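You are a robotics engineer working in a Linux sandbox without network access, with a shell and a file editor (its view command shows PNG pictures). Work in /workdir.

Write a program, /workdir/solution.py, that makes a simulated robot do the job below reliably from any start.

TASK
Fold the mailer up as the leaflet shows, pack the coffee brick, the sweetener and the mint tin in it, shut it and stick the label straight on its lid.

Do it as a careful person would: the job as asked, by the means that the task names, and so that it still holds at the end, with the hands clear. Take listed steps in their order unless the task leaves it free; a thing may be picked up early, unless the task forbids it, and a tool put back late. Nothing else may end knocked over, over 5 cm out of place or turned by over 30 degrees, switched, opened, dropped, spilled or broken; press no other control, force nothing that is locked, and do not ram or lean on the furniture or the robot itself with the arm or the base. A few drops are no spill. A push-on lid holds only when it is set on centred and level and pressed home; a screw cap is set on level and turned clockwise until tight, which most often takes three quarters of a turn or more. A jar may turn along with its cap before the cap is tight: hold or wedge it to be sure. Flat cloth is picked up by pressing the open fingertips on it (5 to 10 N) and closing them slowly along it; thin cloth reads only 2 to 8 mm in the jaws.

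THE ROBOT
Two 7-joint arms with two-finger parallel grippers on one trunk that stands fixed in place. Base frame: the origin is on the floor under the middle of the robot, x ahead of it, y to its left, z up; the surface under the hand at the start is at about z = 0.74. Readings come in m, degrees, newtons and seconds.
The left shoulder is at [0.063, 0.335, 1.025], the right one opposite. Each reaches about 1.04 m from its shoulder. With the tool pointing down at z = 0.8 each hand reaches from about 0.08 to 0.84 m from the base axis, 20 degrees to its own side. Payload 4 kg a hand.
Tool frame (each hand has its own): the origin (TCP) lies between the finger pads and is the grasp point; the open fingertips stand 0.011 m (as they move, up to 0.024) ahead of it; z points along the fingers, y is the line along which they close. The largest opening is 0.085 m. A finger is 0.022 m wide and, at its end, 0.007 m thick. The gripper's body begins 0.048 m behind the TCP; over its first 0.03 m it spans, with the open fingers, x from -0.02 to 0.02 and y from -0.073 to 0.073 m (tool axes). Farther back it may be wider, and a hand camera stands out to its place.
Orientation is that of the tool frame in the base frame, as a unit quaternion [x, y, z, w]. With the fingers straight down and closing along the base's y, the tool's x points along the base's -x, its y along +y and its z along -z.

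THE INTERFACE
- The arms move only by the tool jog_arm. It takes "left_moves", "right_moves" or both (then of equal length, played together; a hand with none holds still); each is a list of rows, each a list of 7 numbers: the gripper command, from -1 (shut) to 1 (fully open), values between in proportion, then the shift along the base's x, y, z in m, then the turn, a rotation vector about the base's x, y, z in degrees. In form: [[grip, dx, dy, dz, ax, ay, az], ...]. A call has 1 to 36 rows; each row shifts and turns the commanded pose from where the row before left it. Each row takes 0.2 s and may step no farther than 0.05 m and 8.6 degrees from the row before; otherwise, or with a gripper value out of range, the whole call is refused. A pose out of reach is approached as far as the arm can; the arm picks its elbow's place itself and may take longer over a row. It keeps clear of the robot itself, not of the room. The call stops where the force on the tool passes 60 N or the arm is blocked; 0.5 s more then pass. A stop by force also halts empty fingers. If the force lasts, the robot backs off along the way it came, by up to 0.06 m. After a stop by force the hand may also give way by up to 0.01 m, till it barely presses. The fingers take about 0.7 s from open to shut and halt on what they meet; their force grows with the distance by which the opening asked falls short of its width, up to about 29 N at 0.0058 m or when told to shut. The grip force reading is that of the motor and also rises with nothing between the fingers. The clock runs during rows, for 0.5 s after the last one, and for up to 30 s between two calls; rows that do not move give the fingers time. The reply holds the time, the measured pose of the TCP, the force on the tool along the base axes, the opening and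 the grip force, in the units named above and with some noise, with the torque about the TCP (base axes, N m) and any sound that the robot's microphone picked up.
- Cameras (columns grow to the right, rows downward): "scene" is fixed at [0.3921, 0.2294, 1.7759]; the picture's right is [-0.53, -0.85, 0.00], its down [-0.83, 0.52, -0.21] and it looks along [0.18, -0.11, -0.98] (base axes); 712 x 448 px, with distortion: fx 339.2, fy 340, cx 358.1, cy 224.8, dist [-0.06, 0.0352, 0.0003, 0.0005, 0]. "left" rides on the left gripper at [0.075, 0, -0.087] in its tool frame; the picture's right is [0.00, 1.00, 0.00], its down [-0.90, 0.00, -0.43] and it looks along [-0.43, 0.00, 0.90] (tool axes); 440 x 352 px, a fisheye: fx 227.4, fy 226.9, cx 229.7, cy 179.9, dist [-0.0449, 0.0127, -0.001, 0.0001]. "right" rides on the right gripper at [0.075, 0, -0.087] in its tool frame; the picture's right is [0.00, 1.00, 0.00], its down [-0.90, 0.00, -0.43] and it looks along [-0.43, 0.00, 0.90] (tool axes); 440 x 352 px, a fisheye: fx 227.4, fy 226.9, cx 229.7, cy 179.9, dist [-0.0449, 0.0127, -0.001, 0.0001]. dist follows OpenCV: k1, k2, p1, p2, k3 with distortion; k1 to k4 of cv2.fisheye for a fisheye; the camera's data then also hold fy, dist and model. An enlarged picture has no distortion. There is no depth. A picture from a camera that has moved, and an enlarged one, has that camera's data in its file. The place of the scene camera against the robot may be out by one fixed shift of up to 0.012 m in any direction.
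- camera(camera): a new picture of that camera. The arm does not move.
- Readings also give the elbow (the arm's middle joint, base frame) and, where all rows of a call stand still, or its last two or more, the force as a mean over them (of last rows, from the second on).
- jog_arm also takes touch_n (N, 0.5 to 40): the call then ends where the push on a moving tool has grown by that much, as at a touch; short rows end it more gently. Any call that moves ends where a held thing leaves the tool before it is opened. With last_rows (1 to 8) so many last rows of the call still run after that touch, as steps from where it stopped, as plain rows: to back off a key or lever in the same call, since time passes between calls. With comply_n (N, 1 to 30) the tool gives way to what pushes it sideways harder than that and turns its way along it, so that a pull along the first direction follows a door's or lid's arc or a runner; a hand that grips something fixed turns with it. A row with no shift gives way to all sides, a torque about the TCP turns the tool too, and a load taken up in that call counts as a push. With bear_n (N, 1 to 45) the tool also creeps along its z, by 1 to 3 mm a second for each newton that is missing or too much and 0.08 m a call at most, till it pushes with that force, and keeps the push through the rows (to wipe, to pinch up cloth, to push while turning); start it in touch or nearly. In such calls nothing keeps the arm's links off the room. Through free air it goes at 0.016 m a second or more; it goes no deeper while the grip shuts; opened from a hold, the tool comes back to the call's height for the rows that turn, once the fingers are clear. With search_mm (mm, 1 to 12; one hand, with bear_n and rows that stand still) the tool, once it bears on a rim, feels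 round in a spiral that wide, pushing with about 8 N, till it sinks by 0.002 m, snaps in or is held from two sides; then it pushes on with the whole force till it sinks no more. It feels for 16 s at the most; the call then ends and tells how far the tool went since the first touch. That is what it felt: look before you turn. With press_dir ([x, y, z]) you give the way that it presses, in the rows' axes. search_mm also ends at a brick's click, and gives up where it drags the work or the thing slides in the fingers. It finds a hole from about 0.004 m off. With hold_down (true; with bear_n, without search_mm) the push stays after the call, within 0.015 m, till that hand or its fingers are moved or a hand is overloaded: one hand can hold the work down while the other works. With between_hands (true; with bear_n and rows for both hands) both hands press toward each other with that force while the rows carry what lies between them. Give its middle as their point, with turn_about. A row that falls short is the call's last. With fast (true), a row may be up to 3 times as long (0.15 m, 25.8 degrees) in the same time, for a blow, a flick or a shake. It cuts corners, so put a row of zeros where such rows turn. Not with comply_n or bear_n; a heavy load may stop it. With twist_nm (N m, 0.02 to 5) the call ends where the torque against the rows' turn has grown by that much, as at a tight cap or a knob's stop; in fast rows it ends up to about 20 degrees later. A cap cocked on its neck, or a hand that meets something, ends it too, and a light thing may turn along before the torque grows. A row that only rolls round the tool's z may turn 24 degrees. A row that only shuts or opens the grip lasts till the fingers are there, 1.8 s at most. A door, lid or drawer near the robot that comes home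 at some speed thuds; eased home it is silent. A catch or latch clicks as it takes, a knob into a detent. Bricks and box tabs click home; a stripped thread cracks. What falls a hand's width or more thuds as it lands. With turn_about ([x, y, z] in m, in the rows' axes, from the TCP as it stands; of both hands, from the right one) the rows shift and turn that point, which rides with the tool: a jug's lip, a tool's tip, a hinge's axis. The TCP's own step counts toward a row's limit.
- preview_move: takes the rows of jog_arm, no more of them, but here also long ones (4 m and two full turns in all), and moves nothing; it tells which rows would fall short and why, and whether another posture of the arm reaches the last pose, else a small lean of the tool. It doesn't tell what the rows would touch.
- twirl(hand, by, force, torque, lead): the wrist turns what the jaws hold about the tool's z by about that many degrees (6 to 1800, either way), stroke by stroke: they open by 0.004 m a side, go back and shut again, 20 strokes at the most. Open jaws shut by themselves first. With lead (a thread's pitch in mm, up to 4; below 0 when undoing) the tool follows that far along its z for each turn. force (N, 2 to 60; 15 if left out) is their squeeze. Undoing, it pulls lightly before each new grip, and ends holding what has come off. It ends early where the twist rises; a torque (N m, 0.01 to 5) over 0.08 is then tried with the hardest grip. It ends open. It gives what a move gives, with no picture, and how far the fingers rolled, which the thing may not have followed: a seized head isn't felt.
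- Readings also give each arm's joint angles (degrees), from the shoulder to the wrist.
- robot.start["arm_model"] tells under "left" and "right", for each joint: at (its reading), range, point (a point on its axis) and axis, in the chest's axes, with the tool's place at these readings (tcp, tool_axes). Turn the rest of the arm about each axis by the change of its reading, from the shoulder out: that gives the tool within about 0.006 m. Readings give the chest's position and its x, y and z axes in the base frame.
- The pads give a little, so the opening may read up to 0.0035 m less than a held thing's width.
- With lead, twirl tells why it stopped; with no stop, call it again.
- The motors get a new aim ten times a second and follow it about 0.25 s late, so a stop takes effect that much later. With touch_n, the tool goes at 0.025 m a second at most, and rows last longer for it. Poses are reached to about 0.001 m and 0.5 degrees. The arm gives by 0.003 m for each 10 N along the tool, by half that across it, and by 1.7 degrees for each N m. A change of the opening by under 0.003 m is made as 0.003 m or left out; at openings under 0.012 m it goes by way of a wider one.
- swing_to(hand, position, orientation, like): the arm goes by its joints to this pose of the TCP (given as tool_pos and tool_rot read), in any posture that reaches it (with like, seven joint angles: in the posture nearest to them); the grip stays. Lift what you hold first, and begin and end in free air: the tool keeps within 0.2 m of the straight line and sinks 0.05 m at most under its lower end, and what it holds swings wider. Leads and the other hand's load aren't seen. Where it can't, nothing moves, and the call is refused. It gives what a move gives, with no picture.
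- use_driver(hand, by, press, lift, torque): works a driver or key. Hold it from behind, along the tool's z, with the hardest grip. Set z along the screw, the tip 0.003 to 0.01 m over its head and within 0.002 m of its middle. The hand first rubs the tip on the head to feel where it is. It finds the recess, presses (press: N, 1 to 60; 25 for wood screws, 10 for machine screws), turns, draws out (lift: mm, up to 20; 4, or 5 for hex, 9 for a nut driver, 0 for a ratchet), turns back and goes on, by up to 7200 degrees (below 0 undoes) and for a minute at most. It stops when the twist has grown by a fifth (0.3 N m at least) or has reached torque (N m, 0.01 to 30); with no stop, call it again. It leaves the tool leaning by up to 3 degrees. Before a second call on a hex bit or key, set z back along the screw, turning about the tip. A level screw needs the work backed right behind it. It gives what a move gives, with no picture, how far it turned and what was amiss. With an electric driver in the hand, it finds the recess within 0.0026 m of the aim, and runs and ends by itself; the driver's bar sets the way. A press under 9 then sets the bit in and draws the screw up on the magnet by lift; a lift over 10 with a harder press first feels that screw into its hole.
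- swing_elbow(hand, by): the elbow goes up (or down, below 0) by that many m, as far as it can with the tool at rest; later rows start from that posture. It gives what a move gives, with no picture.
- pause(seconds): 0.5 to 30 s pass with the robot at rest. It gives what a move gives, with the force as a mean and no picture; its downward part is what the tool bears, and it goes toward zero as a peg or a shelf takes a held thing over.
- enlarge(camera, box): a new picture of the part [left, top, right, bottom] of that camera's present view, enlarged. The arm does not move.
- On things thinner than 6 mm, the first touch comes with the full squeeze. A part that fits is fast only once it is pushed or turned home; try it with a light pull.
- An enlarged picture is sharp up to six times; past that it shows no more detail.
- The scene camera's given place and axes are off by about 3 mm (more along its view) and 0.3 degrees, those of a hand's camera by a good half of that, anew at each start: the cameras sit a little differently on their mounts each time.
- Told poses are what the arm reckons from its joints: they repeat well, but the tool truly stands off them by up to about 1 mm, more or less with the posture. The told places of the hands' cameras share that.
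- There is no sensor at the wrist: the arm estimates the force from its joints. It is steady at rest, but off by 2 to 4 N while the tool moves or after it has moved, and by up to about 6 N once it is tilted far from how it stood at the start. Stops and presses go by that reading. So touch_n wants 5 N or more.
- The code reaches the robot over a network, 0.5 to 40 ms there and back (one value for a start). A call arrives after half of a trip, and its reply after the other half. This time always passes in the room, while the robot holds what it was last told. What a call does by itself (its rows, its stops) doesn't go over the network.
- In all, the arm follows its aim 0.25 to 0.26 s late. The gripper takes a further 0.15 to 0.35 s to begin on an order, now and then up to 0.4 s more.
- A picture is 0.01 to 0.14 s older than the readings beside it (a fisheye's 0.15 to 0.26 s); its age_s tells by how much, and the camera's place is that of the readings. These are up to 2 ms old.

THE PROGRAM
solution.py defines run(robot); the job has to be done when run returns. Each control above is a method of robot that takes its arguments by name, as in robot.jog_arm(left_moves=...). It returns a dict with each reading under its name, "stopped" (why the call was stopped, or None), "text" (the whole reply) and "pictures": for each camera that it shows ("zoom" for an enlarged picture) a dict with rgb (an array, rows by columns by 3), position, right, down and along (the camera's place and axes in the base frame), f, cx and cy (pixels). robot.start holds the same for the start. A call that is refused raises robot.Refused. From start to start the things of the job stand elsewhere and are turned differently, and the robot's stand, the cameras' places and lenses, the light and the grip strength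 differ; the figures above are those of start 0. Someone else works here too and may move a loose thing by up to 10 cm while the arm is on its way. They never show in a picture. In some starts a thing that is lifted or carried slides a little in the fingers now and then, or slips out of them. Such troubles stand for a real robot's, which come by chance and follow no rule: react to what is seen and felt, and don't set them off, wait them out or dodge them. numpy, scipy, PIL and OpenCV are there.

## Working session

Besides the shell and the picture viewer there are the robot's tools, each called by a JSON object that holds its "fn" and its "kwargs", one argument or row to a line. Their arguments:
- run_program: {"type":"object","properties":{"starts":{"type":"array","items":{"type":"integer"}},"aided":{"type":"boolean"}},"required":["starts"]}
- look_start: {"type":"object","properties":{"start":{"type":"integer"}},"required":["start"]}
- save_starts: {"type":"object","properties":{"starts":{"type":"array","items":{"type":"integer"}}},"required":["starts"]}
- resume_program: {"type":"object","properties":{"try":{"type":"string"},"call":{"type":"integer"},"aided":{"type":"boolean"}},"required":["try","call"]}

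Start 0 reads:
clock: 0.0
left_tool_pos: [0.5022, 0.3761, 0.9935]
left_tool_rot: [0.0, 1.0, 0.0, 0.001]
left_contact_force: [0.0, 0.0, 0.0]
left_wrist_torque: [0.0, 0.0, 0.0]
left_opening: 0.0852
left_finger_force: 0.1
left_joint angles: [27.8, 26.1, 50.6, 91.6, -20.9, 72.2, -153.6]
left_elbow: [0.231, 0.2489, 1.401]
right_tool_pos: [0.5146, -0.1763, 1.0184]
right_tool_rot: [0.001, 1.0, 0.001, 0.001]
right_contact_force: [0.0, 0.0, 0.0]
right_wrist_torque: [0.0, 0.0, 0.0]
right_opening: 0.0852
right_finger_force: 0.1
right_joint angles: [-8.5, 31.5, -45.8, 78.9, 22.5, 78.8, 142.5]
right_elbow: [0.2729, -0.3689, 1.3862]
chest position: [0.0, -0.0, 1.025]
chest axes: [[1.0, 0.0004, 0.0], [-0.0004, 1.0, 0.0], [0.0, 0.0, 1.0]]
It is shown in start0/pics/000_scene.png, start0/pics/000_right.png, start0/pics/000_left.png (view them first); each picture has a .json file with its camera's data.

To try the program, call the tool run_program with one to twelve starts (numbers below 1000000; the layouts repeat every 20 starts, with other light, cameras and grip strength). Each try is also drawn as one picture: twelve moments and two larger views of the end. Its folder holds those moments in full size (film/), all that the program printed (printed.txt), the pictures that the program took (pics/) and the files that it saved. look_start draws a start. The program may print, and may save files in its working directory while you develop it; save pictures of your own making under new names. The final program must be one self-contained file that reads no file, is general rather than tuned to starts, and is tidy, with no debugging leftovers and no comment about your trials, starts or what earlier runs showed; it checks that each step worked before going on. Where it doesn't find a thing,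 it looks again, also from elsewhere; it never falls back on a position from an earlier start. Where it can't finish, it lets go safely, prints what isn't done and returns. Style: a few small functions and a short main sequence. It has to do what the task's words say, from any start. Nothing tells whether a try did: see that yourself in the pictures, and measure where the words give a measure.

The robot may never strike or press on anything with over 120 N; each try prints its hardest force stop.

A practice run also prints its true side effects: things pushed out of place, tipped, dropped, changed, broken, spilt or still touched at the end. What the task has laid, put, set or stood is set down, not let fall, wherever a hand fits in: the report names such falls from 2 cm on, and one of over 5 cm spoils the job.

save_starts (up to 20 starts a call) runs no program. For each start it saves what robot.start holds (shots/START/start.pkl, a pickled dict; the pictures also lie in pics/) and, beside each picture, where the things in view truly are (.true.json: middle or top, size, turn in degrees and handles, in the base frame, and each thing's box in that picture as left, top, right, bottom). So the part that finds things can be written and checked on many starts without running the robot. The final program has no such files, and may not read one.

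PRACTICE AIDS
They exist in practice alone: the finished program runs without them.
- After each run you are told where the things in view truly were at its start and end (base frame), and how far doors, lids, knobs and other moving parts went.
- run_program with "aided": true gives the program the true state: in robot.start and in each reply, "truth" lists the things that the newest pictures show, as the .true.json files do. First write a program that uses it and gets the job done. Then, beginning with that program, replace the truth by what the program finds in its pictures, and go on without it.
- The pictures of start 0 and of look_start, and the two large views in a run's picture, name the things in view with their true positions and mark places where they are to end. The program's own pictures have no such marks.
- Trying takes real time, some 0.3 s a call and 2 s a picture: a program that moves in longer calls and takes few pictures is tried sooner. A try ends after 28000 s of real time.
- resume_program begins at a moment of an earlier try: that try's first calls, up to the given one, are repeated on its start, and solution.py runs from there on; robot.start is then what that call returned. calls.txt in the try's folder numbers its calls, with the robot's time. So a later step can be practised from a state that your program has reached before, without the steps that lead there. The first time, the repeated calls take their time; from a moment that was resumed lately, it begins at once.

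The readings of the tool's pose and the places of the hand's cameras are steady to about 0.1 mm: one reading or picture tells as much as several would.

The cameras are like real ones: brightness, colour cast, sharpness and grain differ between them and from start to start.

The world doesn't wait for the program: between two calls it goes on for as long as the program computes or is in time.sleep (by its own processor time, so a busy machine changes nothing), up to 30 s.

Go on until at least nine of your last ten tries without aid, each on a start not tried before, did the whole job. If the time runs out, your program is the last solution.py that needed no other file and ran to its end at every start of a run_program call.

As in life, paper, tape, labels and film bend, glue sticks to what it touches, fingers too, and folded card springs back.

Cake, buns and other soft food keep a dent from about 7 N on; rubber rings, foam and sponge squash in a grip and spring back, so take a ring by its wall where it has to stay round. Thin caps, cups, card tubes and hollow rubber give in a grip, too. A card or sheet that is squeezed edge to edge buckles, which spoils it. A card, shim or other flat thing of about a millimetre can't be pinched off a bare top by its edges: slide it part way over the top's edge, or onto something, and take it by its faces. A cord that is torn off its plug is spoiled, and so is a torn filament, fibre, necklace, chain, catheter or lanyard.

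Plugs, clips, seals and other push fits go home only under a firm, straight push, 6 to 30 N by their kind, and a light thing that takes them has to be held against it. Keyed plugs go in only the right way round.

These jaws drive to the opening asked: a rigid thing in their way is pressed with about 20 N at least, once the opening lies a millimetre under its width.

```bash
cd /workdir && ls -laR . | head -50 && cat start0/pics/*.json; nproc; free -g; python3 --version
```

```text
.:
total 16
drwxr-xr-x  4 agent agent 4096 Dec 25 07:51 .
drwxr-xr-x 22 root  root  4096 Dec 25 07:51 ..
drwxr-xr-x  2 agent agent 4096 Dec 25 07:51 pics
drwxr-xr-x  3 agent agent 4096 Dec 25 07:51 start0

./pics:
total 8
drwxr-xr-x 2 agent agent 4096 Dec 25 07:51 .
drwxr-xr-x 4 agent agent 4096 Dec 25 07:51 ..

./start0:
total 12
drwxr-xr-x 3 agent agent 4096 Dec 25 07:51 .
drwxr-xr-x 4 agent agent 4096 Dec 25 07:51 ..
drwxr-xr-x 2 agent agent 4096 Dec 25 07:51 pics

./start0/pics:
total 936
drwxr-xr-x 2 agent agent   4096 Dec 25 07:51 .
drwxr-xr-x 3 agent agent   4096 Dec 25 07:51 ..
-rw-r--r-- 1 agent agent    269 Jan  1  1970 000_left.json
-rw-r--r-- 1 agent agent 232819 Jan  1  1970 000_left.png
-rw-r--r-- 1 agent agent    271 Jan  1  1970 000_right.json
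-rw-r--r-- 1 agent agent 224474 Jan  1  1970 000_right.png
-rw-r--r-- 1 agent agent    275 Jan  1  1970 000_scene.json
-rw-r--r-- 1 agent agent 477436 Jan  1  1970 000_scene.png
{"position": [0.4277, 0.3754, 1.081], "right": [-0.0007, 1.0, 0.0017], "down": [0.902, -0.0001, 0.4318], "along": [0.4318, 0.0018, -0.902], "f": 227.4, "cx": 229.7, "cy": 179.9, "fy": 226.9, "dist": [-0.0449, 0.0127, -0.001, 0.0001], "model": "fisheye", "age_s": 0.205}{"position": [0.4394, -0.1765, 1.1055], "right": [0.002, 1.0, 0.0021], "down": [0.9022, -0.0027, 0.4313], "along": [0.4314, 0.0011, -0.9022], "f": 227.4, "cx": 229.7, "cy": 179.9, "fy": 226.9, "dist": [-0.0449, 0.0127, -0.001, 0.0001], "model": "fisheye", "age_s": 0.183}{"position": [0.3921, 0.2294, 1.7759], "right": [-0.5282, -0.8491, 0.0], "down": [-0.8299, 0.5162, -0.2119], "along": [0.1799, -0.1119, -0.9773], "f": 339.2, "cx": 358.1, "cy": 224.8, "fy": 340.0, "dist": [-0.06, 0.0352, 0.0003, 0.0005, 0], "model": "radial", "age_s": 0.029}2
               total        used        free      shared  buff/cache   available
Mem:               3           0           3           0           0           3
Swap:              0           0           0
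Python 3.13.15
```

View /workdir/start0/pics/000_scene.png

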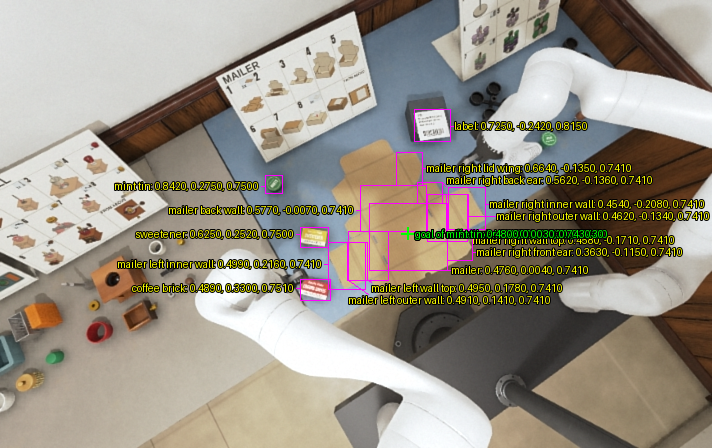

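View /workdir/start0/pics/000_right.png

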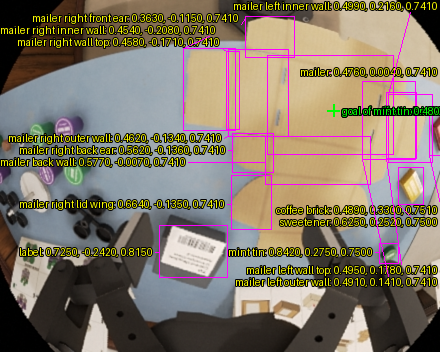

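View /workdir/start0/pics/000_left.png

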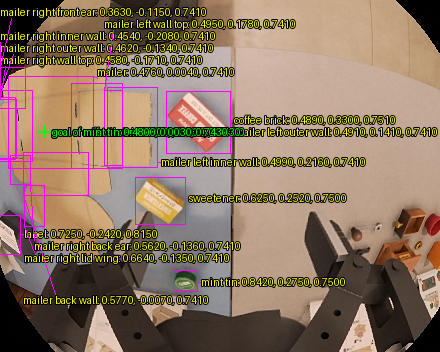

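{"fn": "save_starts", "kwargs": {
  "starts": [0,1,2,3,4,5,6,7,8,9,10,11,12,13,14,15,16,17,18,19]
}}

```text
shots/0: start.pkl, pics/000_scene.true.json, pics/000_right.true.json, pics/000_left.true.json
shots/1: start.pkl, pics/000_scene.true.json, pics/000_right.true.json, pics/000_left.true.json
shots/2: start.pkl, pics/000_scene.true.json, pics/000_right.true.json, pics/000_left.true.json
shots/3: start.pkl, pics/000_scene.true.json, pics/000_right.true.json, pics/000_left.true.json
shots/4: start.pkl, pics/000_scene.true.json, pics/000_right.true.json, pics/000_left.true.json
shots/5: start.pkl, pics/000_scene.true.json, pics/000_right.true.json, pics/000_left.true.json
shots/6: start.pkl, pics/000_scene.true.json, pics/000_right.true.json, pics/000_left.true.json
shots/7: start.pkl, pics/000_scene.true.json, pics/000_right.true.json, pics/000_left.true.json
shots/8: start.pkl, pics/000_scene.true.json, pics/000_right.true.json, pics/000_left.true.json
shots/9: start.pkl, pics/000_scene.true.json, pics/000_right.true.json, pics/000_left.true.json
shots/10: start.pkl, pics/000_scene.true.json, pics/000_right.true.json, pics/000_left.true.json
shots/11: start.pkl, pics/000_scene.true.json, pics/000_right.true.json, pics/000_left.true.json
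shots/12: start.pkl, pics/000_scene.true.json, pics/000_right.true.json, pics/000_left.true.json
shots/13: start.pkl, pics/000_scene.true.json, pics/000_right.true.json, pics/000_left.true.json
shots/14: start.pkl, pics/000_scene.true.json, pics/000_right.true.json, pics/000_left.true.json
shots/15: start.pkl, pics/000_scene.true.json, pics/000_right.true.json, pics/000_left.true.json
shots/16: start.pkl, pics/000_scene.true.json, pics/000_right.true.json, pics/000_left.true.json
shots/17: start.pkl, pics/000_scene.true.json, pics/000_right.true.json, pics/000_left.true.json
shots/18: start.pkl, pics/000_scene.true.json, pics/000_right.true.json, pics/000_left.true.json
shots/19: start.pkl, pics/000_scene.true.json, pics/000_right.true.json, pics/000_left.true.json
```

```bash
cd /workdir && ls -R shots/0; cat shots/0/pics/000_scene.true.json; echo; python3 -c "
import pickle
d=pickle.load(open('shots/0/start.pkl','rb'))
for k,v in d.items():
    if k=='pictures':
        for c,p in v.items(): print(c,{a:(b if a!='rgb' else b.shape) for a,b in p.items()})
    else: print(k,':',v)
"; pip list 2>/dev/null
```

```text
shots/0:
pics
start.pkl

shots/0/pics:
000_left.json
000_left.png
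000_left.true.json
000_right.json
000_right.png
000_right.true.json
000_scene.json
000_scene.png
000_scene.true.json
{"time_s": 0.0, "things": [{"name": "mailer", "centre": [0.476, 0.004, 0.741], "size": [0.206, 0.133, 0.003], "yaw": -96.0, "tilt": 0, "foot_top_z": [0.74, 0.743], "box": [369, 203, 447, 270]}, {"name": "coffee brick", "centre": [0.489, 0.33, 0.751], "size": [0.082, 0.048, 0.023], "yaw": -136.0, "tilt": 0, "foot_top_z": [0.74, 0.763], "box": [300, 279, 330, 300]}, {"name": "mailer inside", "top": [0.48, 0.003, 0.743], "size": [0.162, 0.106], "yaw": -96.0}, {"name": "sweetener", "centre": [0.625, 0.252, 0.75], "size": [0.076, 0.046, 0.021], "yaw": -131.0, "tilt": 0, "foot_top_z": [0.74, 0.761], "box": [300, 227, 328, 247]}, {"name": "mint tin", "centre": [0.842, 0.275, 0.75], "size": [0.051, 0.051, 0.021], "yaw": -68.0, "tilt": 0, "foot_top_z": [0.74, 0.761], "box": [265, 175, 282, 193]}, {"name": "label", "centre": [0.725, -0.242, 0.815], "size": [0.095, 0.095, 0.0], "yaw": -113.0, "tilt": 0, "foot_top_z": [0.814, 0.816], "box": [414, 109, 450, 141]}, {"name": "mailer right wall top", "centre": [0.458, -0.171, 0.741], "moves": "turns", "axis": [-0.99, 0.11, 0.0], "pivot": [0.458, -0.168, 0.741], "now": 0.0, "shut_open": [90.0, 0.0], "box": [446, 194, 468, 231]}, {"name": "mailer right back ear", "centre": [0.562, -0.136, 0.741], "handles": [[0.555, -0.16, 0.741]], "moves": "turns", "axis": [-0.99, 0.11, 0.0], "pivot": [0.567, -0.107, 0.741], "now": 0.0, "shut_open": [90.0, 0.0], "box": [417, 182, 442, 203]}, {"name": "mailer right outer wall", "centre": [0.462, -0.134, 0.741], "moves": "turns", "axis": [-0.99, 0.11, 0.0], "pivot": [0.465, -0.099, 0.741], "now": 0.0, "shut_open": [90.0, 0.0], "box": [427, 194, 467, 241]}, {"name": "mailer right inner wall",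 "centre": [0.454, -0.208, 0.741], "handles": [[0.451, -0.234, 0.741]], "moves": "turns", "axis": [-0.99, 0.11, 0.0], "pivot": [0.457, -0.175, 0.741], "now": 0.0, "shut_open": [90.0, 0.0], "box": [448, 187, 485, 229]}, {"name": "mailer left inner wall", "centre": [0.499, 0.216, 0.741], "handles": [[0.502, 0.242, 0.741]], "moves": "turns", "axis": [0.99, -0.11, 0.0], "pivot": [0.495, 0.182, 0.741], "now": 0.0, "shut_open": [90.0, 0.0], "box": [328, 242, 365, 289]}, {"name": "mailer right lid wing", "centre": [0.664, -0.135, 0.741], "handles": [[0.675, -0.162, 0.741]], "moves": "turns", "axis": [-0.99, 0.11, 0.0], "pivot": [0.664, -0.109, 0.741], "now": 0.0, "shut_open": [90.0, 0.0], "box": [396, 152, 422, 185]}, {"name": "mailer left wall top", "centre": [0.495, 0.178, 0.741], "moves": "turns", "axis": [0.99, -0.11, 0.0], "pivot": [0.495, 0.175, 0.741], "now": 0.0, "shut_open": [90.0, 0.0], "box": [347, 242, 367, 280]}, {"name": "mailer right front ear", "centre": [0.363, -0.115, 0.741], "handles": [[0.365, -0.14, 0.741]], "moves": "turns", "axis": [-0.99, 0.11, 0.0], "pivot": [0.365, -0.085, 0.741], "now": -0.0, "shut_open": [90.0, 0.0], "box": [447, 234, 472, 260]}, {"name": "mailer back wall", "centre": [0.577, -0.007, 0.741], "moves": "turns", "axis": [-0.11, -0.99, 0.0], "pivot": [0.543, -0.003, 0.741], "now": -0.0, "shut_open": [90.0, 0.0], "box": [360, 185, 426, 231]}, {"name": "mailer left outer wall", "centre": [0.491, 0.141, 0.741], "moves": "turns", "axis": [0.99, -0.11, 0.0], "pivot": [0.487, 0.106, 0.741], "now": 0.0, "shut_open": [90.0, 0.0], "box": [348, 231, 388, 280]}]}
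stopped : None
text : clock: 0.0
left_tool_pos: [0.5022, 0.3761, 0.9935]
left_tool_rot: [0.0, 1.0, 0.0, 0.001]
left_contact_force: [0.0, 0.0, 0.0]
left_wrist_torque: [0.0, 0.0, 0.0]
left_opening: 0.0852
left_finger_force: 0.1
left_joint angles: [27.8, 26.1, 50.6, 91.6, -20.9, 72.2, -153.6]
left_elbow: [0.231, 0.2489, 1.401]
right_tool_pos: [0.5146, -0.1763, 1.0184]
right_tool_rot: [0.001, 1.0, 0.001, 0.001]
right_contact_force: [0.0, 0.0, 0.0]
right_wrist_torque: [0.0, 0.0, 0.0]
right_opening: 0.0852
right_finger_force: 0.1
right_joint angles: [-8.5, 31.5, -45.8, 78.9, 22.5, 78.8, 142.5]
right_elbow: [0.2729, -0.3689, 1.3862]
chest position: [0.0, -0.0, 1.025]
chest axes: [[1.0, 0.0004, 0.0], [-0.0004, 1.0, 0.0], [0.0, 0.0, 1.0]]
clock : 0.0
left_tool_pos : [0.5022, 0.3761, 0.9935]
left_tool_rot : [0.0, 1.0, 0.0, 0.001]
left_contact_force : [0.0, 0.0, 0.0]
left_wrist_torque : [0.0, 0.0, 0.0]
left_opening : 0.0852
left_finger_force : 0.1
left_joint angles : [27.8, 26.1, 50.6, 91.6, -20.9, 72.2, -153.6]
left_elbow : [0.231, 0.2489, 1.401]
right_tool_pos : [0.5146, -0.1763, 1.0184]
right_tool_rot : [0.001, 1.0, 0.001, 0.001]
right_contact_force : [0.0, 0.0, 0.0]
right_wrist_torque : [0.0, 0.0, 0.0]
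right_opening : 0.0852
right_finger_force : 0.1
right_joint angles : [-8.5, 31.5, -45.8, 78.9, 22.5, 78.8, 142.5]
right_elbow : [0.2729, -0.3689, 1.3862]
chest position : [0.0, -0.0, 1.025]
chest axes : [[1.0, 0.0004, 0.0], [-0.0004, 1.0, 0.0], [0.0, 0.0, 1.0]]
scene {'position': array([0.3921, 0.2294, 1.7759]), 'right': array([-0.5282, -0.8491,  0.    ]), 'down': array([-0.8299,  0.5162, -0.2119]), 'along': array([ 0.1799, -0.1119, -0.9773]), 'f': 339.2, 'cx': 358.1, 'cy': 224.8, 'fy': 340.0, 'dist': array([-0.06  ,  0.0352,  0.0003,  0.0005,  0.    ]), 'model': 'radial', 'age_s': 0.029, 'rgb': (448, 712, 3)}
right {'position': array([ 0.4394, -0.1765,  1.1055]), 'right': array([0.002 , 1.    , 0.0021]), 'down': array([ 0.9022, -0.0027,  0.4313]), 'along': array([ 0.4314,  0.0011, -0.9022]), 'f': 227.4, 'cx': 229.7, 'cy': 179.9, 'fy': 226.9, 'dist': array([-0.0449,  0.0127, -0.001 ,  0.0001]), 'model': 'fisheye', 'age_s': 0.183, 'rgb': (352, 440, 3)}
left {'position': array([0.4277, 0.3754, 1.081 ]), 'right': array([-7.0e-04,  1.0e+00,  1.7e-03]), 'down': array([ 9.020e-01, -1.000e-04,  4.318e-01]), 'along': array([ 0.4318,  0.0018, -0.902 ]), 'f': 227.4, 'cx': 229.7, 'cy': 179.9, 'fy': 226.9, 'dist': array([-0.0449,  0.0127, -0.001 ,  0.0001]), 'model': 'fisheye', 'age_s': 0.205, 'rgb': (352, 440, 3)}
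arm_model : {'left': {'at': [27.75, 26.08, 50.57, 91.56, -20.89, 72.23, -153.63], 'range': [[-175.0, 175.0], [-126.0, 126.0], [-175.0, 175.0], [2.0, 145.0], [-175.0, 175.0], [-117.0, 117.0], [-175.0, 175.0]], 'point': [[0.06, 0.33, -0.1284], [0.0625, 0.3348, 0.0], [0.1473, 0.2973, 0.189], [0.2312, 0.2486, 0.3758], [0.4112, 0.3312, 0.3103], [0.5017, 0.3759, 0.2782], [0.502, 0.3758, 0.1107]], 'axis': [[0.0, 0.0, -1.0], [0.4656, 0.885, 0.0], [0.3891, -0.2047, 0.8982], [-0.3182, 0.8851, 0.3396], [0.8536, 0.4233, -0.3036], [-0.4444, 0.8959, -0.0002], [0.0016, 0.0006, -1.0]], 'slides': [False, False, False, False, False, False, False], 'tcp': [0.5022, 0.3759, -0.0313], 'tool_axes': [[-1.0, -0.0002, -0.0016], [-0.0002, 1.0, 0.0006], [0.0016, 0.0006, -1.0]]}, 'right': {'at': [-8.51, 31.5, -45.84, 78.88, 22.45, 78.82, 142.51], 'range': [[-175.0, 175.0], [-126.0, 126.0], [-175.0, 175.0], [2.0, 145.0], [-175.0, 175.0], [-117.0, 117.0], [-175.0, 175.0]], 'point': [[0.06, -0.33, -0.1284], [0.0592, -0.3353, 0.0], [0.167, -0.3579, 0.1794], [0.2725, -0.3692, 0.3611], [0.4319, -0.2402, 0.3234], [0.5145, -0.177, 0.303], [0.5145, -0.1767, 0.1355]], 'axis': [[0.0, 0.0, 1.0], [0.148, 0.989, 0.0], [-0.5168, 0.0773, -0.8526], [-0.5019, 0.7795, 0.3749], [-0.7802, -0.5951, 0.1927], [-0.6064, 0.7952, 0.0001], [-0.001, -0.0009, 1.0]], 'slides': [False, False, False, False, False, False, False], 'tcp': [0.5147, -0.1766, -0.0065], 'tool_axes': [[-1.0, 0.0028, -0.001], [0.0028, 1.0, 0.0009], [0.001, 0.0009, -1.0]]}}
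```

```bash
cd /workdir && python3 -c "
from PIL import Image
ims=[Image.open(f'shots/{i}/pics/000_scene.png') for i in range(20)]
print([im.size for im in ims])
for k in range(0,20,6):
    W=Image.new('RGB',(712*2,448*3))
    for j,im in enumerate(ims[k:k+6]):
        W.paste(im.resize((712,448)),((j%2)*712,(j//2)*448))
    W.save(f'/tmp/m{k}.png')
"; python3 -c "import cv2,scipy,numpy;print(cv2.__version__,scipy.__version__,numpy.__version__)"; python3 -c "import mujoco"; python3 -c "import matplotlib"
```

```text
[(712, 448), (712, 448), (712, 448), (712, 448), (712, 448), (712, 448), (712, 448), (712, 448), (712, 448), (712, 448), (712, 448), (712, 448), (712, 448), (712, 448), (712, 448), (712, 448), (712, 448), (712, 448), (712, 448), (712, 448)]
4.12.0 1.16.1 2.3.5Traceback (most recent call last):
  File "<string>", line 1, in <module>
    import matplotlib
ModuleNotFoundError: No module named 'matplotlib'
```

View /tmp/m0.png

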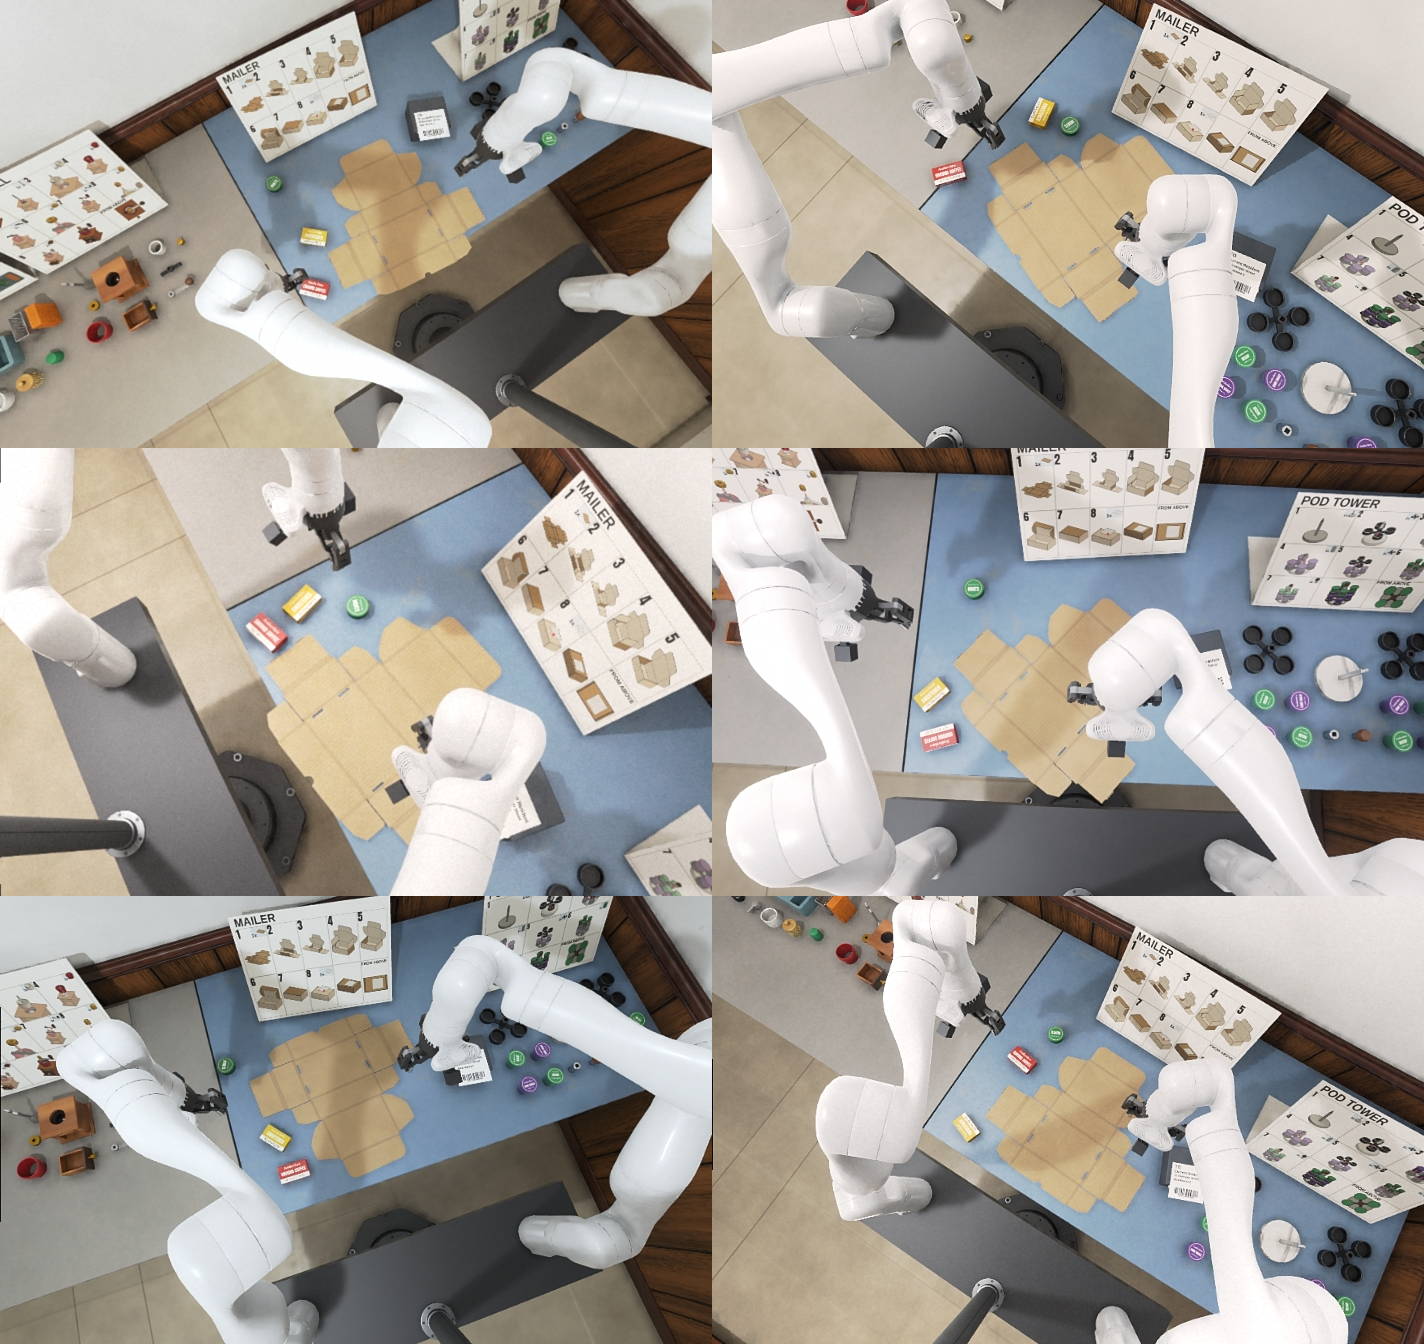

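View /tmp/m6.png

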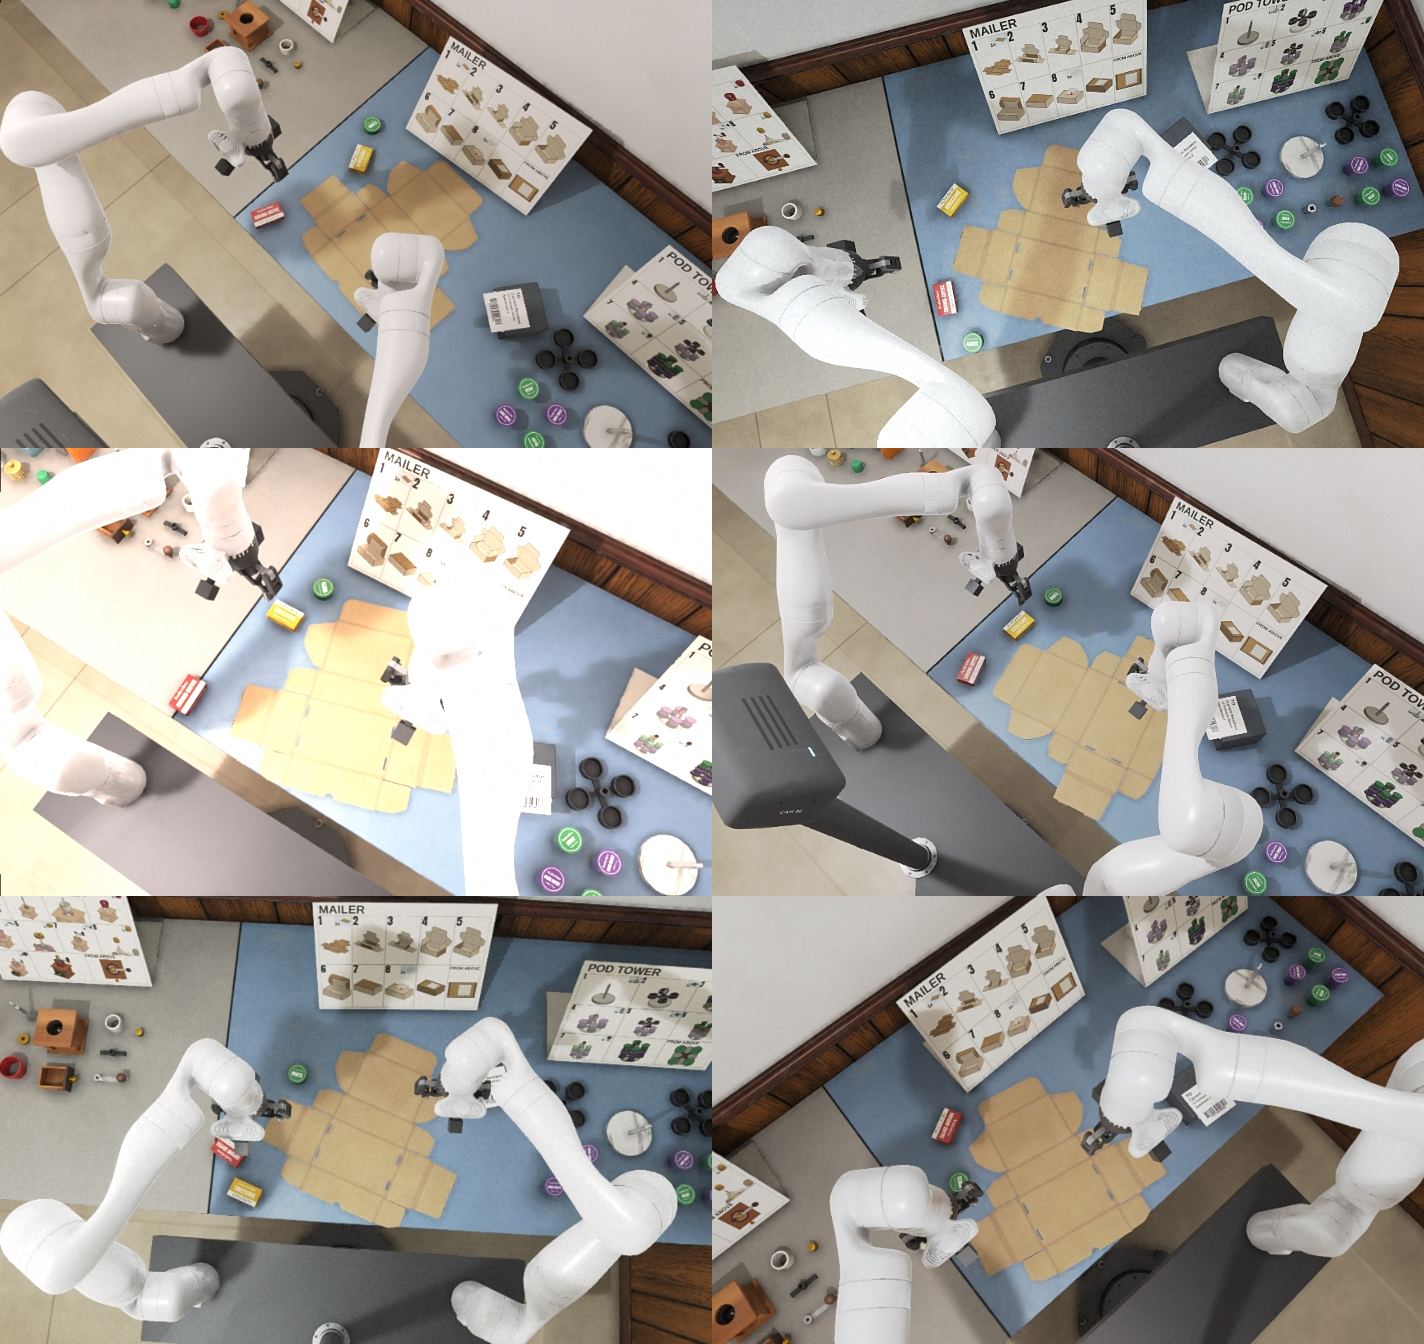

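View /tmp/m12.png

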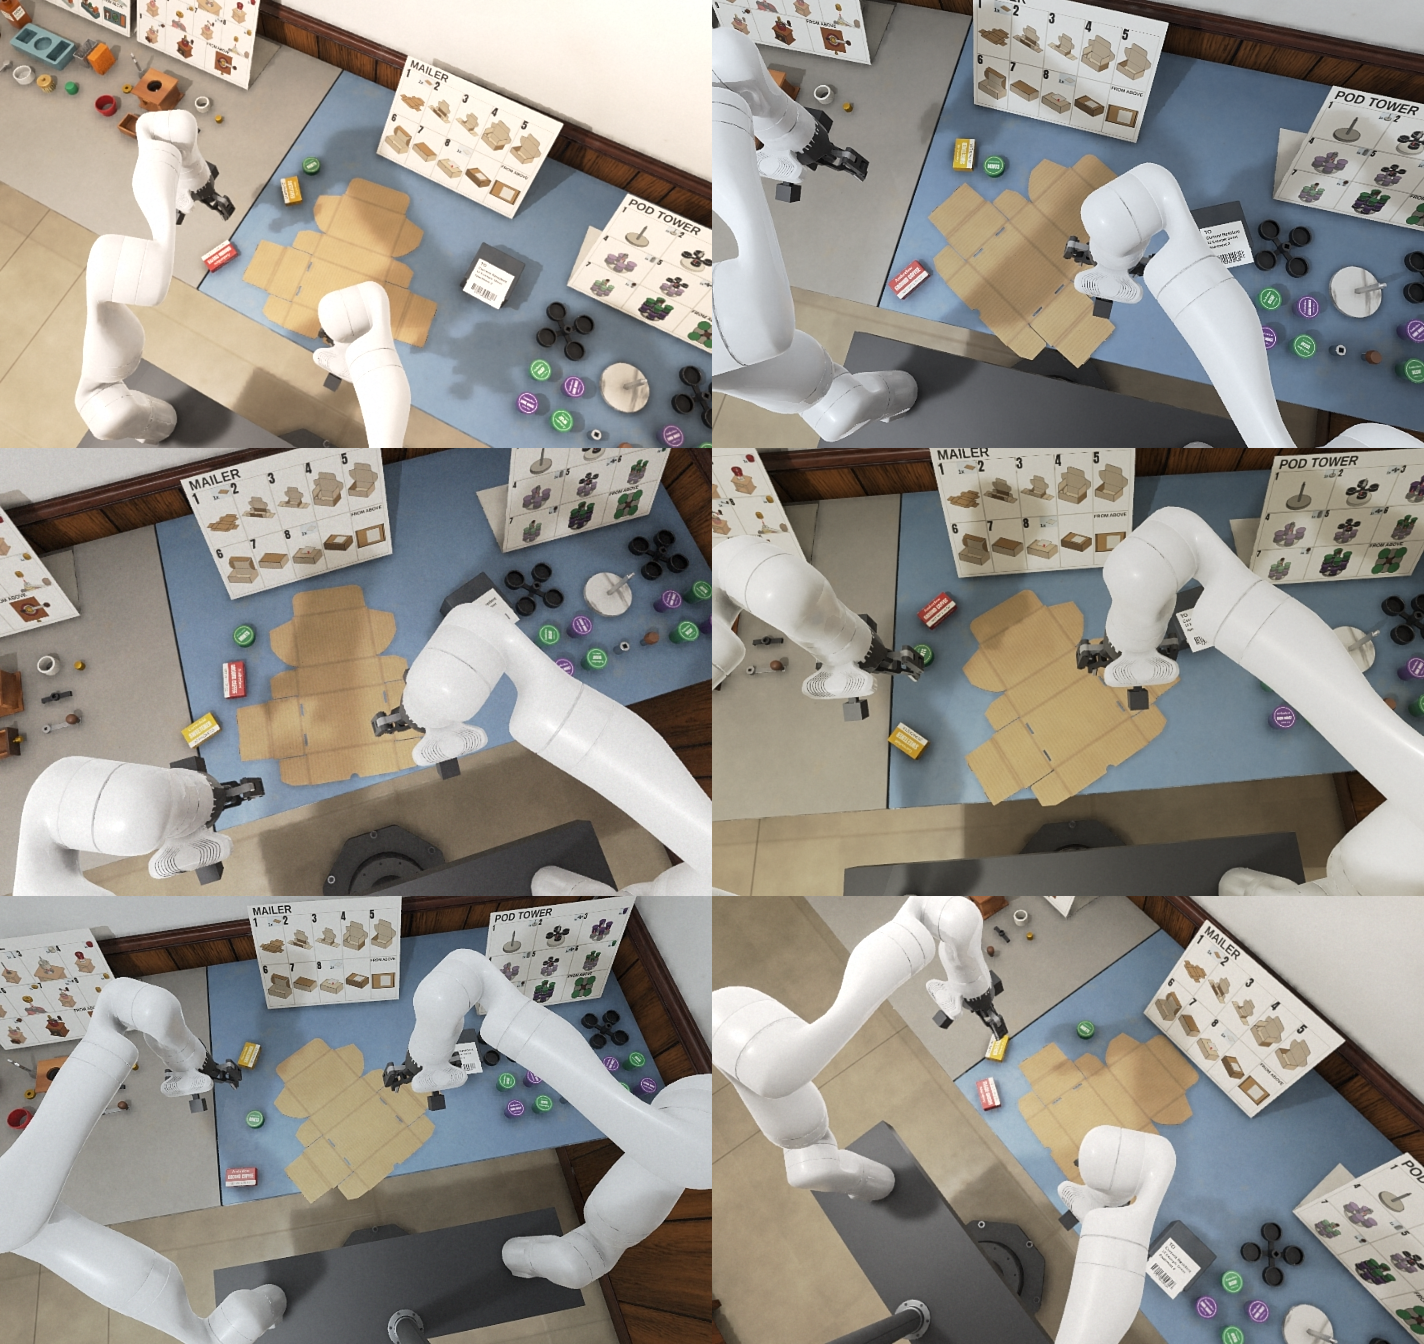

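```bash
cd /workdir && python3 -c "
import json,pickle
for i in range(20):
    T={}
    for c in ['scene','left','right']:
        for t in json.load(open(f'shots/{i}/pics/000_{c}.true.json'))['things']: T[t['name']]=t
    d=pickle.load(open(f'shots/{i}/start.pkl','rb'))
    print(i, 'cam',d['pictures']['scene']['position'], d['pictures']['scene']['f'])
    for n in ['mailer','mailer inside','coffee brick','sweetener','mint tin','label']:
        t=T.get(n)
        if t: print('   ',n,t.get('centre',t.get('top')),t['size'],t['yaw'])
    if i==0: print(list(T))
    else: print([n for n in T if not n.startswith('mailer') and n not in ['coffee brick','sweetener','mint tin','label']])
"
```

```text
0 cam [0.3921 0.2294 1.7759] 339.2
    mailer [0.476, 0.004, 0.741] [0.206, 0.133, 0.003] -96.0
    mailer inside [0.48, 0.003, 0.743] [0.162, 0.106] -96.0
    coffee brick [0.489, 0.33, 0.751] [0.082, 0.048, 0.023] -136.0
    sweetener [0.625, 0.252, 0.75] [0.076, 0.046, 0.021] -131.0
    mint tin [0.842, 0.275, 0.75] [0.051, 0.051, 0.021] -68.0
    label [0.725, -0.242, 0.815] [0.095, 0.095, 0.0] -113.0
['mailer', 'coffee brick', 'mailer inside', 'sweetener', 'mint tin', 'label', 'mailer right wall top', 'mailer right back ear', 'mailer right outer wall', 'mailer right inner wall', 'mailer left inner wall', 'mailer right lid wing', 'mailer left wall top', 'mailer right front ear', 'mailer back wall', 'mailer left outer wall']
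1 cam [ 0.3388 -0.0629  1.8188] 435.3
    mailer [0.514, 0.11, 0.741] [0.206, 0.133, 0.003] -106.0
    mailer inside [0.517, 0.109, 0.743] [0.162, 0.106] -106.0
    coffee brick [0.446, 0.427, 0.751] [0.082, 0.048, 0.023] -35.0
    sweetener [0.729, 0.345, 0.75] [0.076, 0.046, 0.021] -164.0
    mint tin [0.746, 0.262, 0.75] [0.051, 0.051, 0.021] 165.0
    label [0.672, -0.302, 0.815] [0.095, 0.095, 0.0] -76.0
[]
2 cam [ 0.3528 -0.2119  1.8026] 522.6
    mailer [0.445, -0.063, 0.741] [0.206, 0.133, 0.003] -80.0
    mailer inside [0.449, -0.063, 0.743] [0.162, 0.106] -80.0
    coffee brick [0.381, 0.233, 0.751] [0.082, 0.048, 0.023] -73.0
    sweetener [0.478, 0.256, 0.75] [0.076, 0.046, 0.021] 18.0
    mint tin [0.58, 0.189, 0.75] [0.051, 0.051, 0.021] -108.0
    label [0.611, -0.319, 0.815] [0.095, 0.095, 0.0] -100.0
['label feeder']
3 cam [0.2692 0.0292 1.813 ] 444.6
    mailer [0.381, 0.104, 0.741] [0.206, 0.133, 0.003] -130.0
    mailer inside [0.384, 0.102, 0.743] [0.162, 0.106] -130.0
    coffee brick [0.311, 0.345, 0.751] [0.082, 0.048, 0.023] 108.0
    sweetener [0.412, 0.373, 0.75] [0.076, 0.046, 0.021] -45.0
    mint tin [0.686, 0.294, 0.75] [0.051, 0.051, 0.021] -86.0
    label [0.481, -0.273, 0.815] [0.095, 0.095, 0.0] -75.0
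[]
4 cam [0.2612 0.1127 1.7678] 368.1
    mailer [0.69, 0.043, 0.741] [0.206, 0.133, 0.003] 96.0
    mailer inside [0.686, 0.043, 0.743] [0.162, 0.106] 96.0
    coffee brick [0.426, 0.239, 0.751] [0.082, 0.048, 0.023] -91.0
    sweetener [0.532, 0.262, 0.75] [0.076, 0.046, 0.021] -139.0
    mint tin [0.791, 0.345, 0.75] [0.051, 0.051, 0.021] 158.0
    label [0.537, -0.317, 0.815] [0.095, 0.095, 0.0] -98.0
['label feeder']
5 cam [ 0.3043 -0.0509  1.7845] 357.8
    mailer [0.403, 0.038, 0.741] [0.206, 0.133, 0.003] -93.0
    mailer inside [0.407, 0.038, 0.743] [0.162, 0.106] -93.0
    coffee brick [0.56, 0.287, 0.751] [0.082, 0.048, 0.023] -100.0
    sweetener [0.299, 0.313, 0.75] [0.076, 0.046, 0.021] 70.0
    mint tin [0.685, 0.244, 0.75] [0.051, 0.051, 0.021] 115.0
    label [0.489, -0.303, 0.815] [0.095, 0.095, 0.0] -69.0
['label feeder']
6 cam [ 0.2424 -0.1794  2.1335] 545.8
    mailer [0.575, 0.086, 0.741] [0.206, 0.133, 0.003] -95.0
    mailer inside [0.579, 0.086, 0.743] [0.162, 0.106] -95.0
    coffee brick [0.444, 0.364, 0.751] [0.082, 0.048, 0.023] -23.0
    sweetener [0.741, 0.302, 0.75] [0.076, 0.046, 0.021] -155.0
    mint tin [0.841, 0.356, 0.75] [0.051, 0.051, 0.021] -6.0
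    label [0.677, -0.259, 0.815] [0.095, 0.095, 0.0] -128.0
[]
7 cam [0.3748 0.0283 1.8471] 424.2
    mailer [0.43, 0.059, 0.741] [0.206, 0.133, 0.003] -118.0
    mailer inside [0.434, 0.057, 0.743] [0.162, 0.106] -118.0
    coffee brick [0.428, 0.335, 0.751] [0.082, 0.048, 0.023] -3.0
    sweetener [0.671, 0.26, 0.75] [0.076, 0.046, 0.021] 130.0
    mint tin [0.305, 0.292, 0.75] [0.051, 0.051, 0.021] -102.0
    label [0.606, -0.358, 0.815] [0.095, 0.095, 0.0] -65.0
[]
8 cam [ 0.1878 -0.1752  1.8528] 519.0
    mailer [0.387, -0.024, 0.741] [0.206, 0.133, 0.003] -74.0
    mailer inside [0.391, -0.022, 0.743] [0.162, 0.106] -74.0
    coffee brick [0.286, 0.326, 0.751] [0.082, 0.048, 0.023] 3.0
    sweetener [0.56, 0.247, 0.75] [0.076, 0.046, 0.021] 91.0
    mint tin [0.665, 0.208, 0.75] [0.051, 0.051, 0.021] 42.0
    label [0.471, -0.395, 0.815] [0.095, 0.095, 0.0] -66.0
[]
9 cam [ 0.062  -0.3489  2.0731] 558.3
    mailer [0.504, -0.138, 0.741] [0.206, 0.133, 0.003] 14.0
    mailer inside [0.503, -0.134, 0.743] [0.162, 0.106] 14.0
    coffee brick [0.359, 0.243, 0.751] [0.082, 0.048, 0.023] 22.0
    sweetener [0.535, 0.238, 0.75] [0.076, 0.046, 0.021] 179.0
    mint tin [0.664, 0.228, 0.75] [0.051, 0.051, 0.021] -2.0
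    label [0.649, -0.33, 0.815] [0.095, 0.095, 0.0] -128.0
[]
10 cam [ 0.2215 -0.0457  2.1448] 558.3
    mailer [0.392, -0.036, 0.741] [0.206, 0.133, 0.003] -110.0
    mailer inside [0.396, -0.037, 0.743] [0.162, 0.106] -110.0
    coffee brick [0.385, 0.29, 0.751] [0.082, 0.048, 0.023] 59.0
    sweetener [0.285, 0.239, 0.75] [0.076, 0.046, 0.021] -110.0
    mint tin [0.595, 0.134, 0.75] [0.051, 0.051, 0.021] -101.0
    label [0.574, -0.349, 0.815] [0.095, 0.095, 0.0] -76.0
['label feeder']
11 cam [0.3337 0.0661 1.845 ] 451.7
    mailer [0.423, -0.017, 0.741] [0.206, 0.133, 0.003] -101.0
    mailer inside [0.427, -0.018, 0.743] [0.162, 0.106] -101.0
    coffee brick [0.761, 0.093, 0.751] [0.082, 0.048, 0.023] 120.0
    sweetener [0.578, 0.277, 0.75] [0.076, 0.046, 0.021] 146.0
    mint tin [0.627, 0.154, 0.75] [0.051, 0.051, 0.021] -29.0
    label [0.38, -0.428, 0.815] [0.095, 0.095, 0.0] -95.0
[]
12 cam [ 0.1794 -0.1397  2.1197] 558.3
    mailer [0.539, 0.102, 0.741] [0.206, 0.133, 0.003] -83.0
    mailer inside [0.543, 0.102, 0.743] [0.162, 0.106] -83.0
    coffee brick [0.475, 0.422, 0.751] [0.082, 0.048, 0.023] 156.0
    sweetener [0.728, 0.353, 0.75] [0.076, 0.046, 0.021] -139.0
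    mint tin [0.823, 0.344, 0.75] [0.051, 0.051, 0.021] -29.0
    label [0.71, -0.226, 0.815] [0.095, 0.095, 0.0] -93.0
[]
13 cam [ 0.2147 -0.0118  1.8344] 483.3
    mailer [0.376, 0.137, 0.741] [0.206, 0.133, 0.003] -121.0
    mailer inside [0.38, 0.135, 0.743] [0.162, 0.106] -121.0
    coffee brick [0.3, 0.373, 0.751] [0.082, 0.048, 0.023] -34.0
    sweetener [0.622, 0.334, 0.75] [0.076, 0.046, 0.021] 10.0
    mint tin [0.608, 0.255, 0.75] [0.051, 0.051, 0.021] -82.0
    label [0.518, -0.302, 0.815] [0.095, 0.095, 0.0] -65.0
[]
14 cam [0.3603 0.0046 1.757 ] 448.8
    mailer [0.535, -0.013, 0.741] [0.206, 0.133, 0.003] -98.0
    mailer inside [0.538, -0.013, 0.743] [0.162, 0.106] -98.0
    coffee brick [0.692, 0.211, 0.751] [0.082, 0.048, 0.023] 171.0
    sweetener [0.598, 0.309, 0.75] [0.076, 0.046, 0.021] -71.0
    mint tin [0.791, 0.166, 0.75] [0.051, 0.051, 0.021] -62.0
    label [0.656, -0.392, 0.815] [0.095, 0.095, 0.0] -70.0
[]
15 cam [2.1340e-01 5.0000e-04 1.7384e+00] 465.1
    mailer [0.439, -0.03, 0.741] [0.206, 0.133, 0.003] -61.0
    mailer inside [0.442, -0.028, 0.743] [0.162, 0.106] -61.0
    coffee brick [0.716, 0.275, 0.751] [0.082, 0.048, 0.023] -49.0
    sweetener [0.412, 0.333, 0.75] [0.076, 0.046, 0.021] 53.0
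    mint tin [0.607, 0.308, 0.75] [0.051, 0.051, 0.021] -19.0
    label [0.602, -0.323, 0.815] [0.095, 0.095, 0.0] -76.0
[]
16 cam [0.1589 0.0896 1.8139] 389.7
    mailer [0.464, 0.007, 0.741] [0.206, 0.133, 0.003] -60.0
    mailer inside [0.468, 0.009, 0.743] [0.162, 0.106] -60.0
    coffee brick [0.39, 0.365, 0.751] [0.082, 0.048, 0.023] -96.0
    sweetener [0.755, 0.311, 0.75] [0.076, 0.046, 0.021] -25.0
    mint tin [0.549, 0.313, 0.75] [0.051, 0.051, 0.021] -108.0
    label [0.605, -0.298, 0.815] [0.095, 0.095, 0.0] -92.0
[]
17 cam [ 0.3448 -0.0971  1.813 ] 417.5
    mailer [0.586, 0.1, 0.741] [0.206, 0.133, 0.003] -94.0
    mailer inside [0.59, 0.1, 0.743] [0.162, 0.106] -94.0
    coffee brick [0.427, 0.331, 0.751] [0.082, 0.048, 0.023] 68.0
    sweetener [0.53, 0.426, 0.75] [0.076, 0.046, 0.021] -144.0
    mint tin [0.754, 0.308, 0.75] [0.051, 0.051, 0.021] -78.0
    label [0.488, -0.298, 0.815] [0.095, 0.095, 0.0] -86.0
['label feeder']
18 cam [ 0.3322 -0.1141  1.8568] 438.9
    mailer [0.441, -0.119, 0.741] [0.206, 0.133, 0.003] -77.0
    mailer inside [0.445, -0.118, 0.743] [0.162, 0.106] -77.0
    coffee brick [0.401, 0.195, 0.751] [0.082, 0.048, 0.023] -144.0
    sweetener [0.546, 0.201, 0.75] [0.076, 0.046, 0.021] 81.0
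    mint tin [0.795, 0.146, 0.75] [0.051, 0.051, 0.021] -99.0
    label [0.506, -0.435, 0.815] [0.095, 0.095, 0.0] -91.0
[]
19 cam [ 0.1904 -0.122   1.7641] 416.0
    mailer [0.343, -0.124, 0.741] [0.206, 0.133, 0.003] -95.0
    mailer inside [0.347, -0.125, 0.743] [0.162, 0.106] -95.0
    coffee brick [0.522, 0.119, 0.751] [0.082, 0.048, 0.023] -60.0
    sweetener [0.657, 0.214, 0.75] [0.076, 0.046, 0.021] 158.0
    mint tin [0.663, 0.088, 0.75] [0.051, 0.051, 0.021] -65.0
    label [0.447, -0.452, 0.815] [0.095, 0.095, 0.0] -77.0
['label feeder', 'green coffee capsule']
```

```bash
cd /workdir && cat > solution.py <<'EOF'
import numpy as np
from PIL import Image
def run(robot):
    def z(box,name,cam="scene"):
        r=robot.enlarge(camera=cam,box=box)
        p=r["pictures"]["zoom"]
        print(name,p["rgb"].shape,{k:v for k,v in p.items() if k!="rgb"})
        Image.fromarray(p["rgb"]).save(name+".png")
    print(robot.start.get("truth"))
    # layout 10
    z([315,5,400,65],"l1");z([380,5,500,65],"l2");z([315,55,400,115],"l3");z([380,55,500,115],"l4")
    r=robot.jog_arm(left_moves=[[1,0,0.04,0.01,0,0,0]]*5,right_moves=[[1,0,-0.05,0.01,0,0,0]]*5)
    print(r["text"])
    z([250,120,480,340],"m1")
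    z([250,220,370,340],"m2")
    z([350,220,470,340],"m3")
    z([330,125,460,240],"m4")
    z([460,150,540,230],"lab")
EOF
```

```text
(no output)
```

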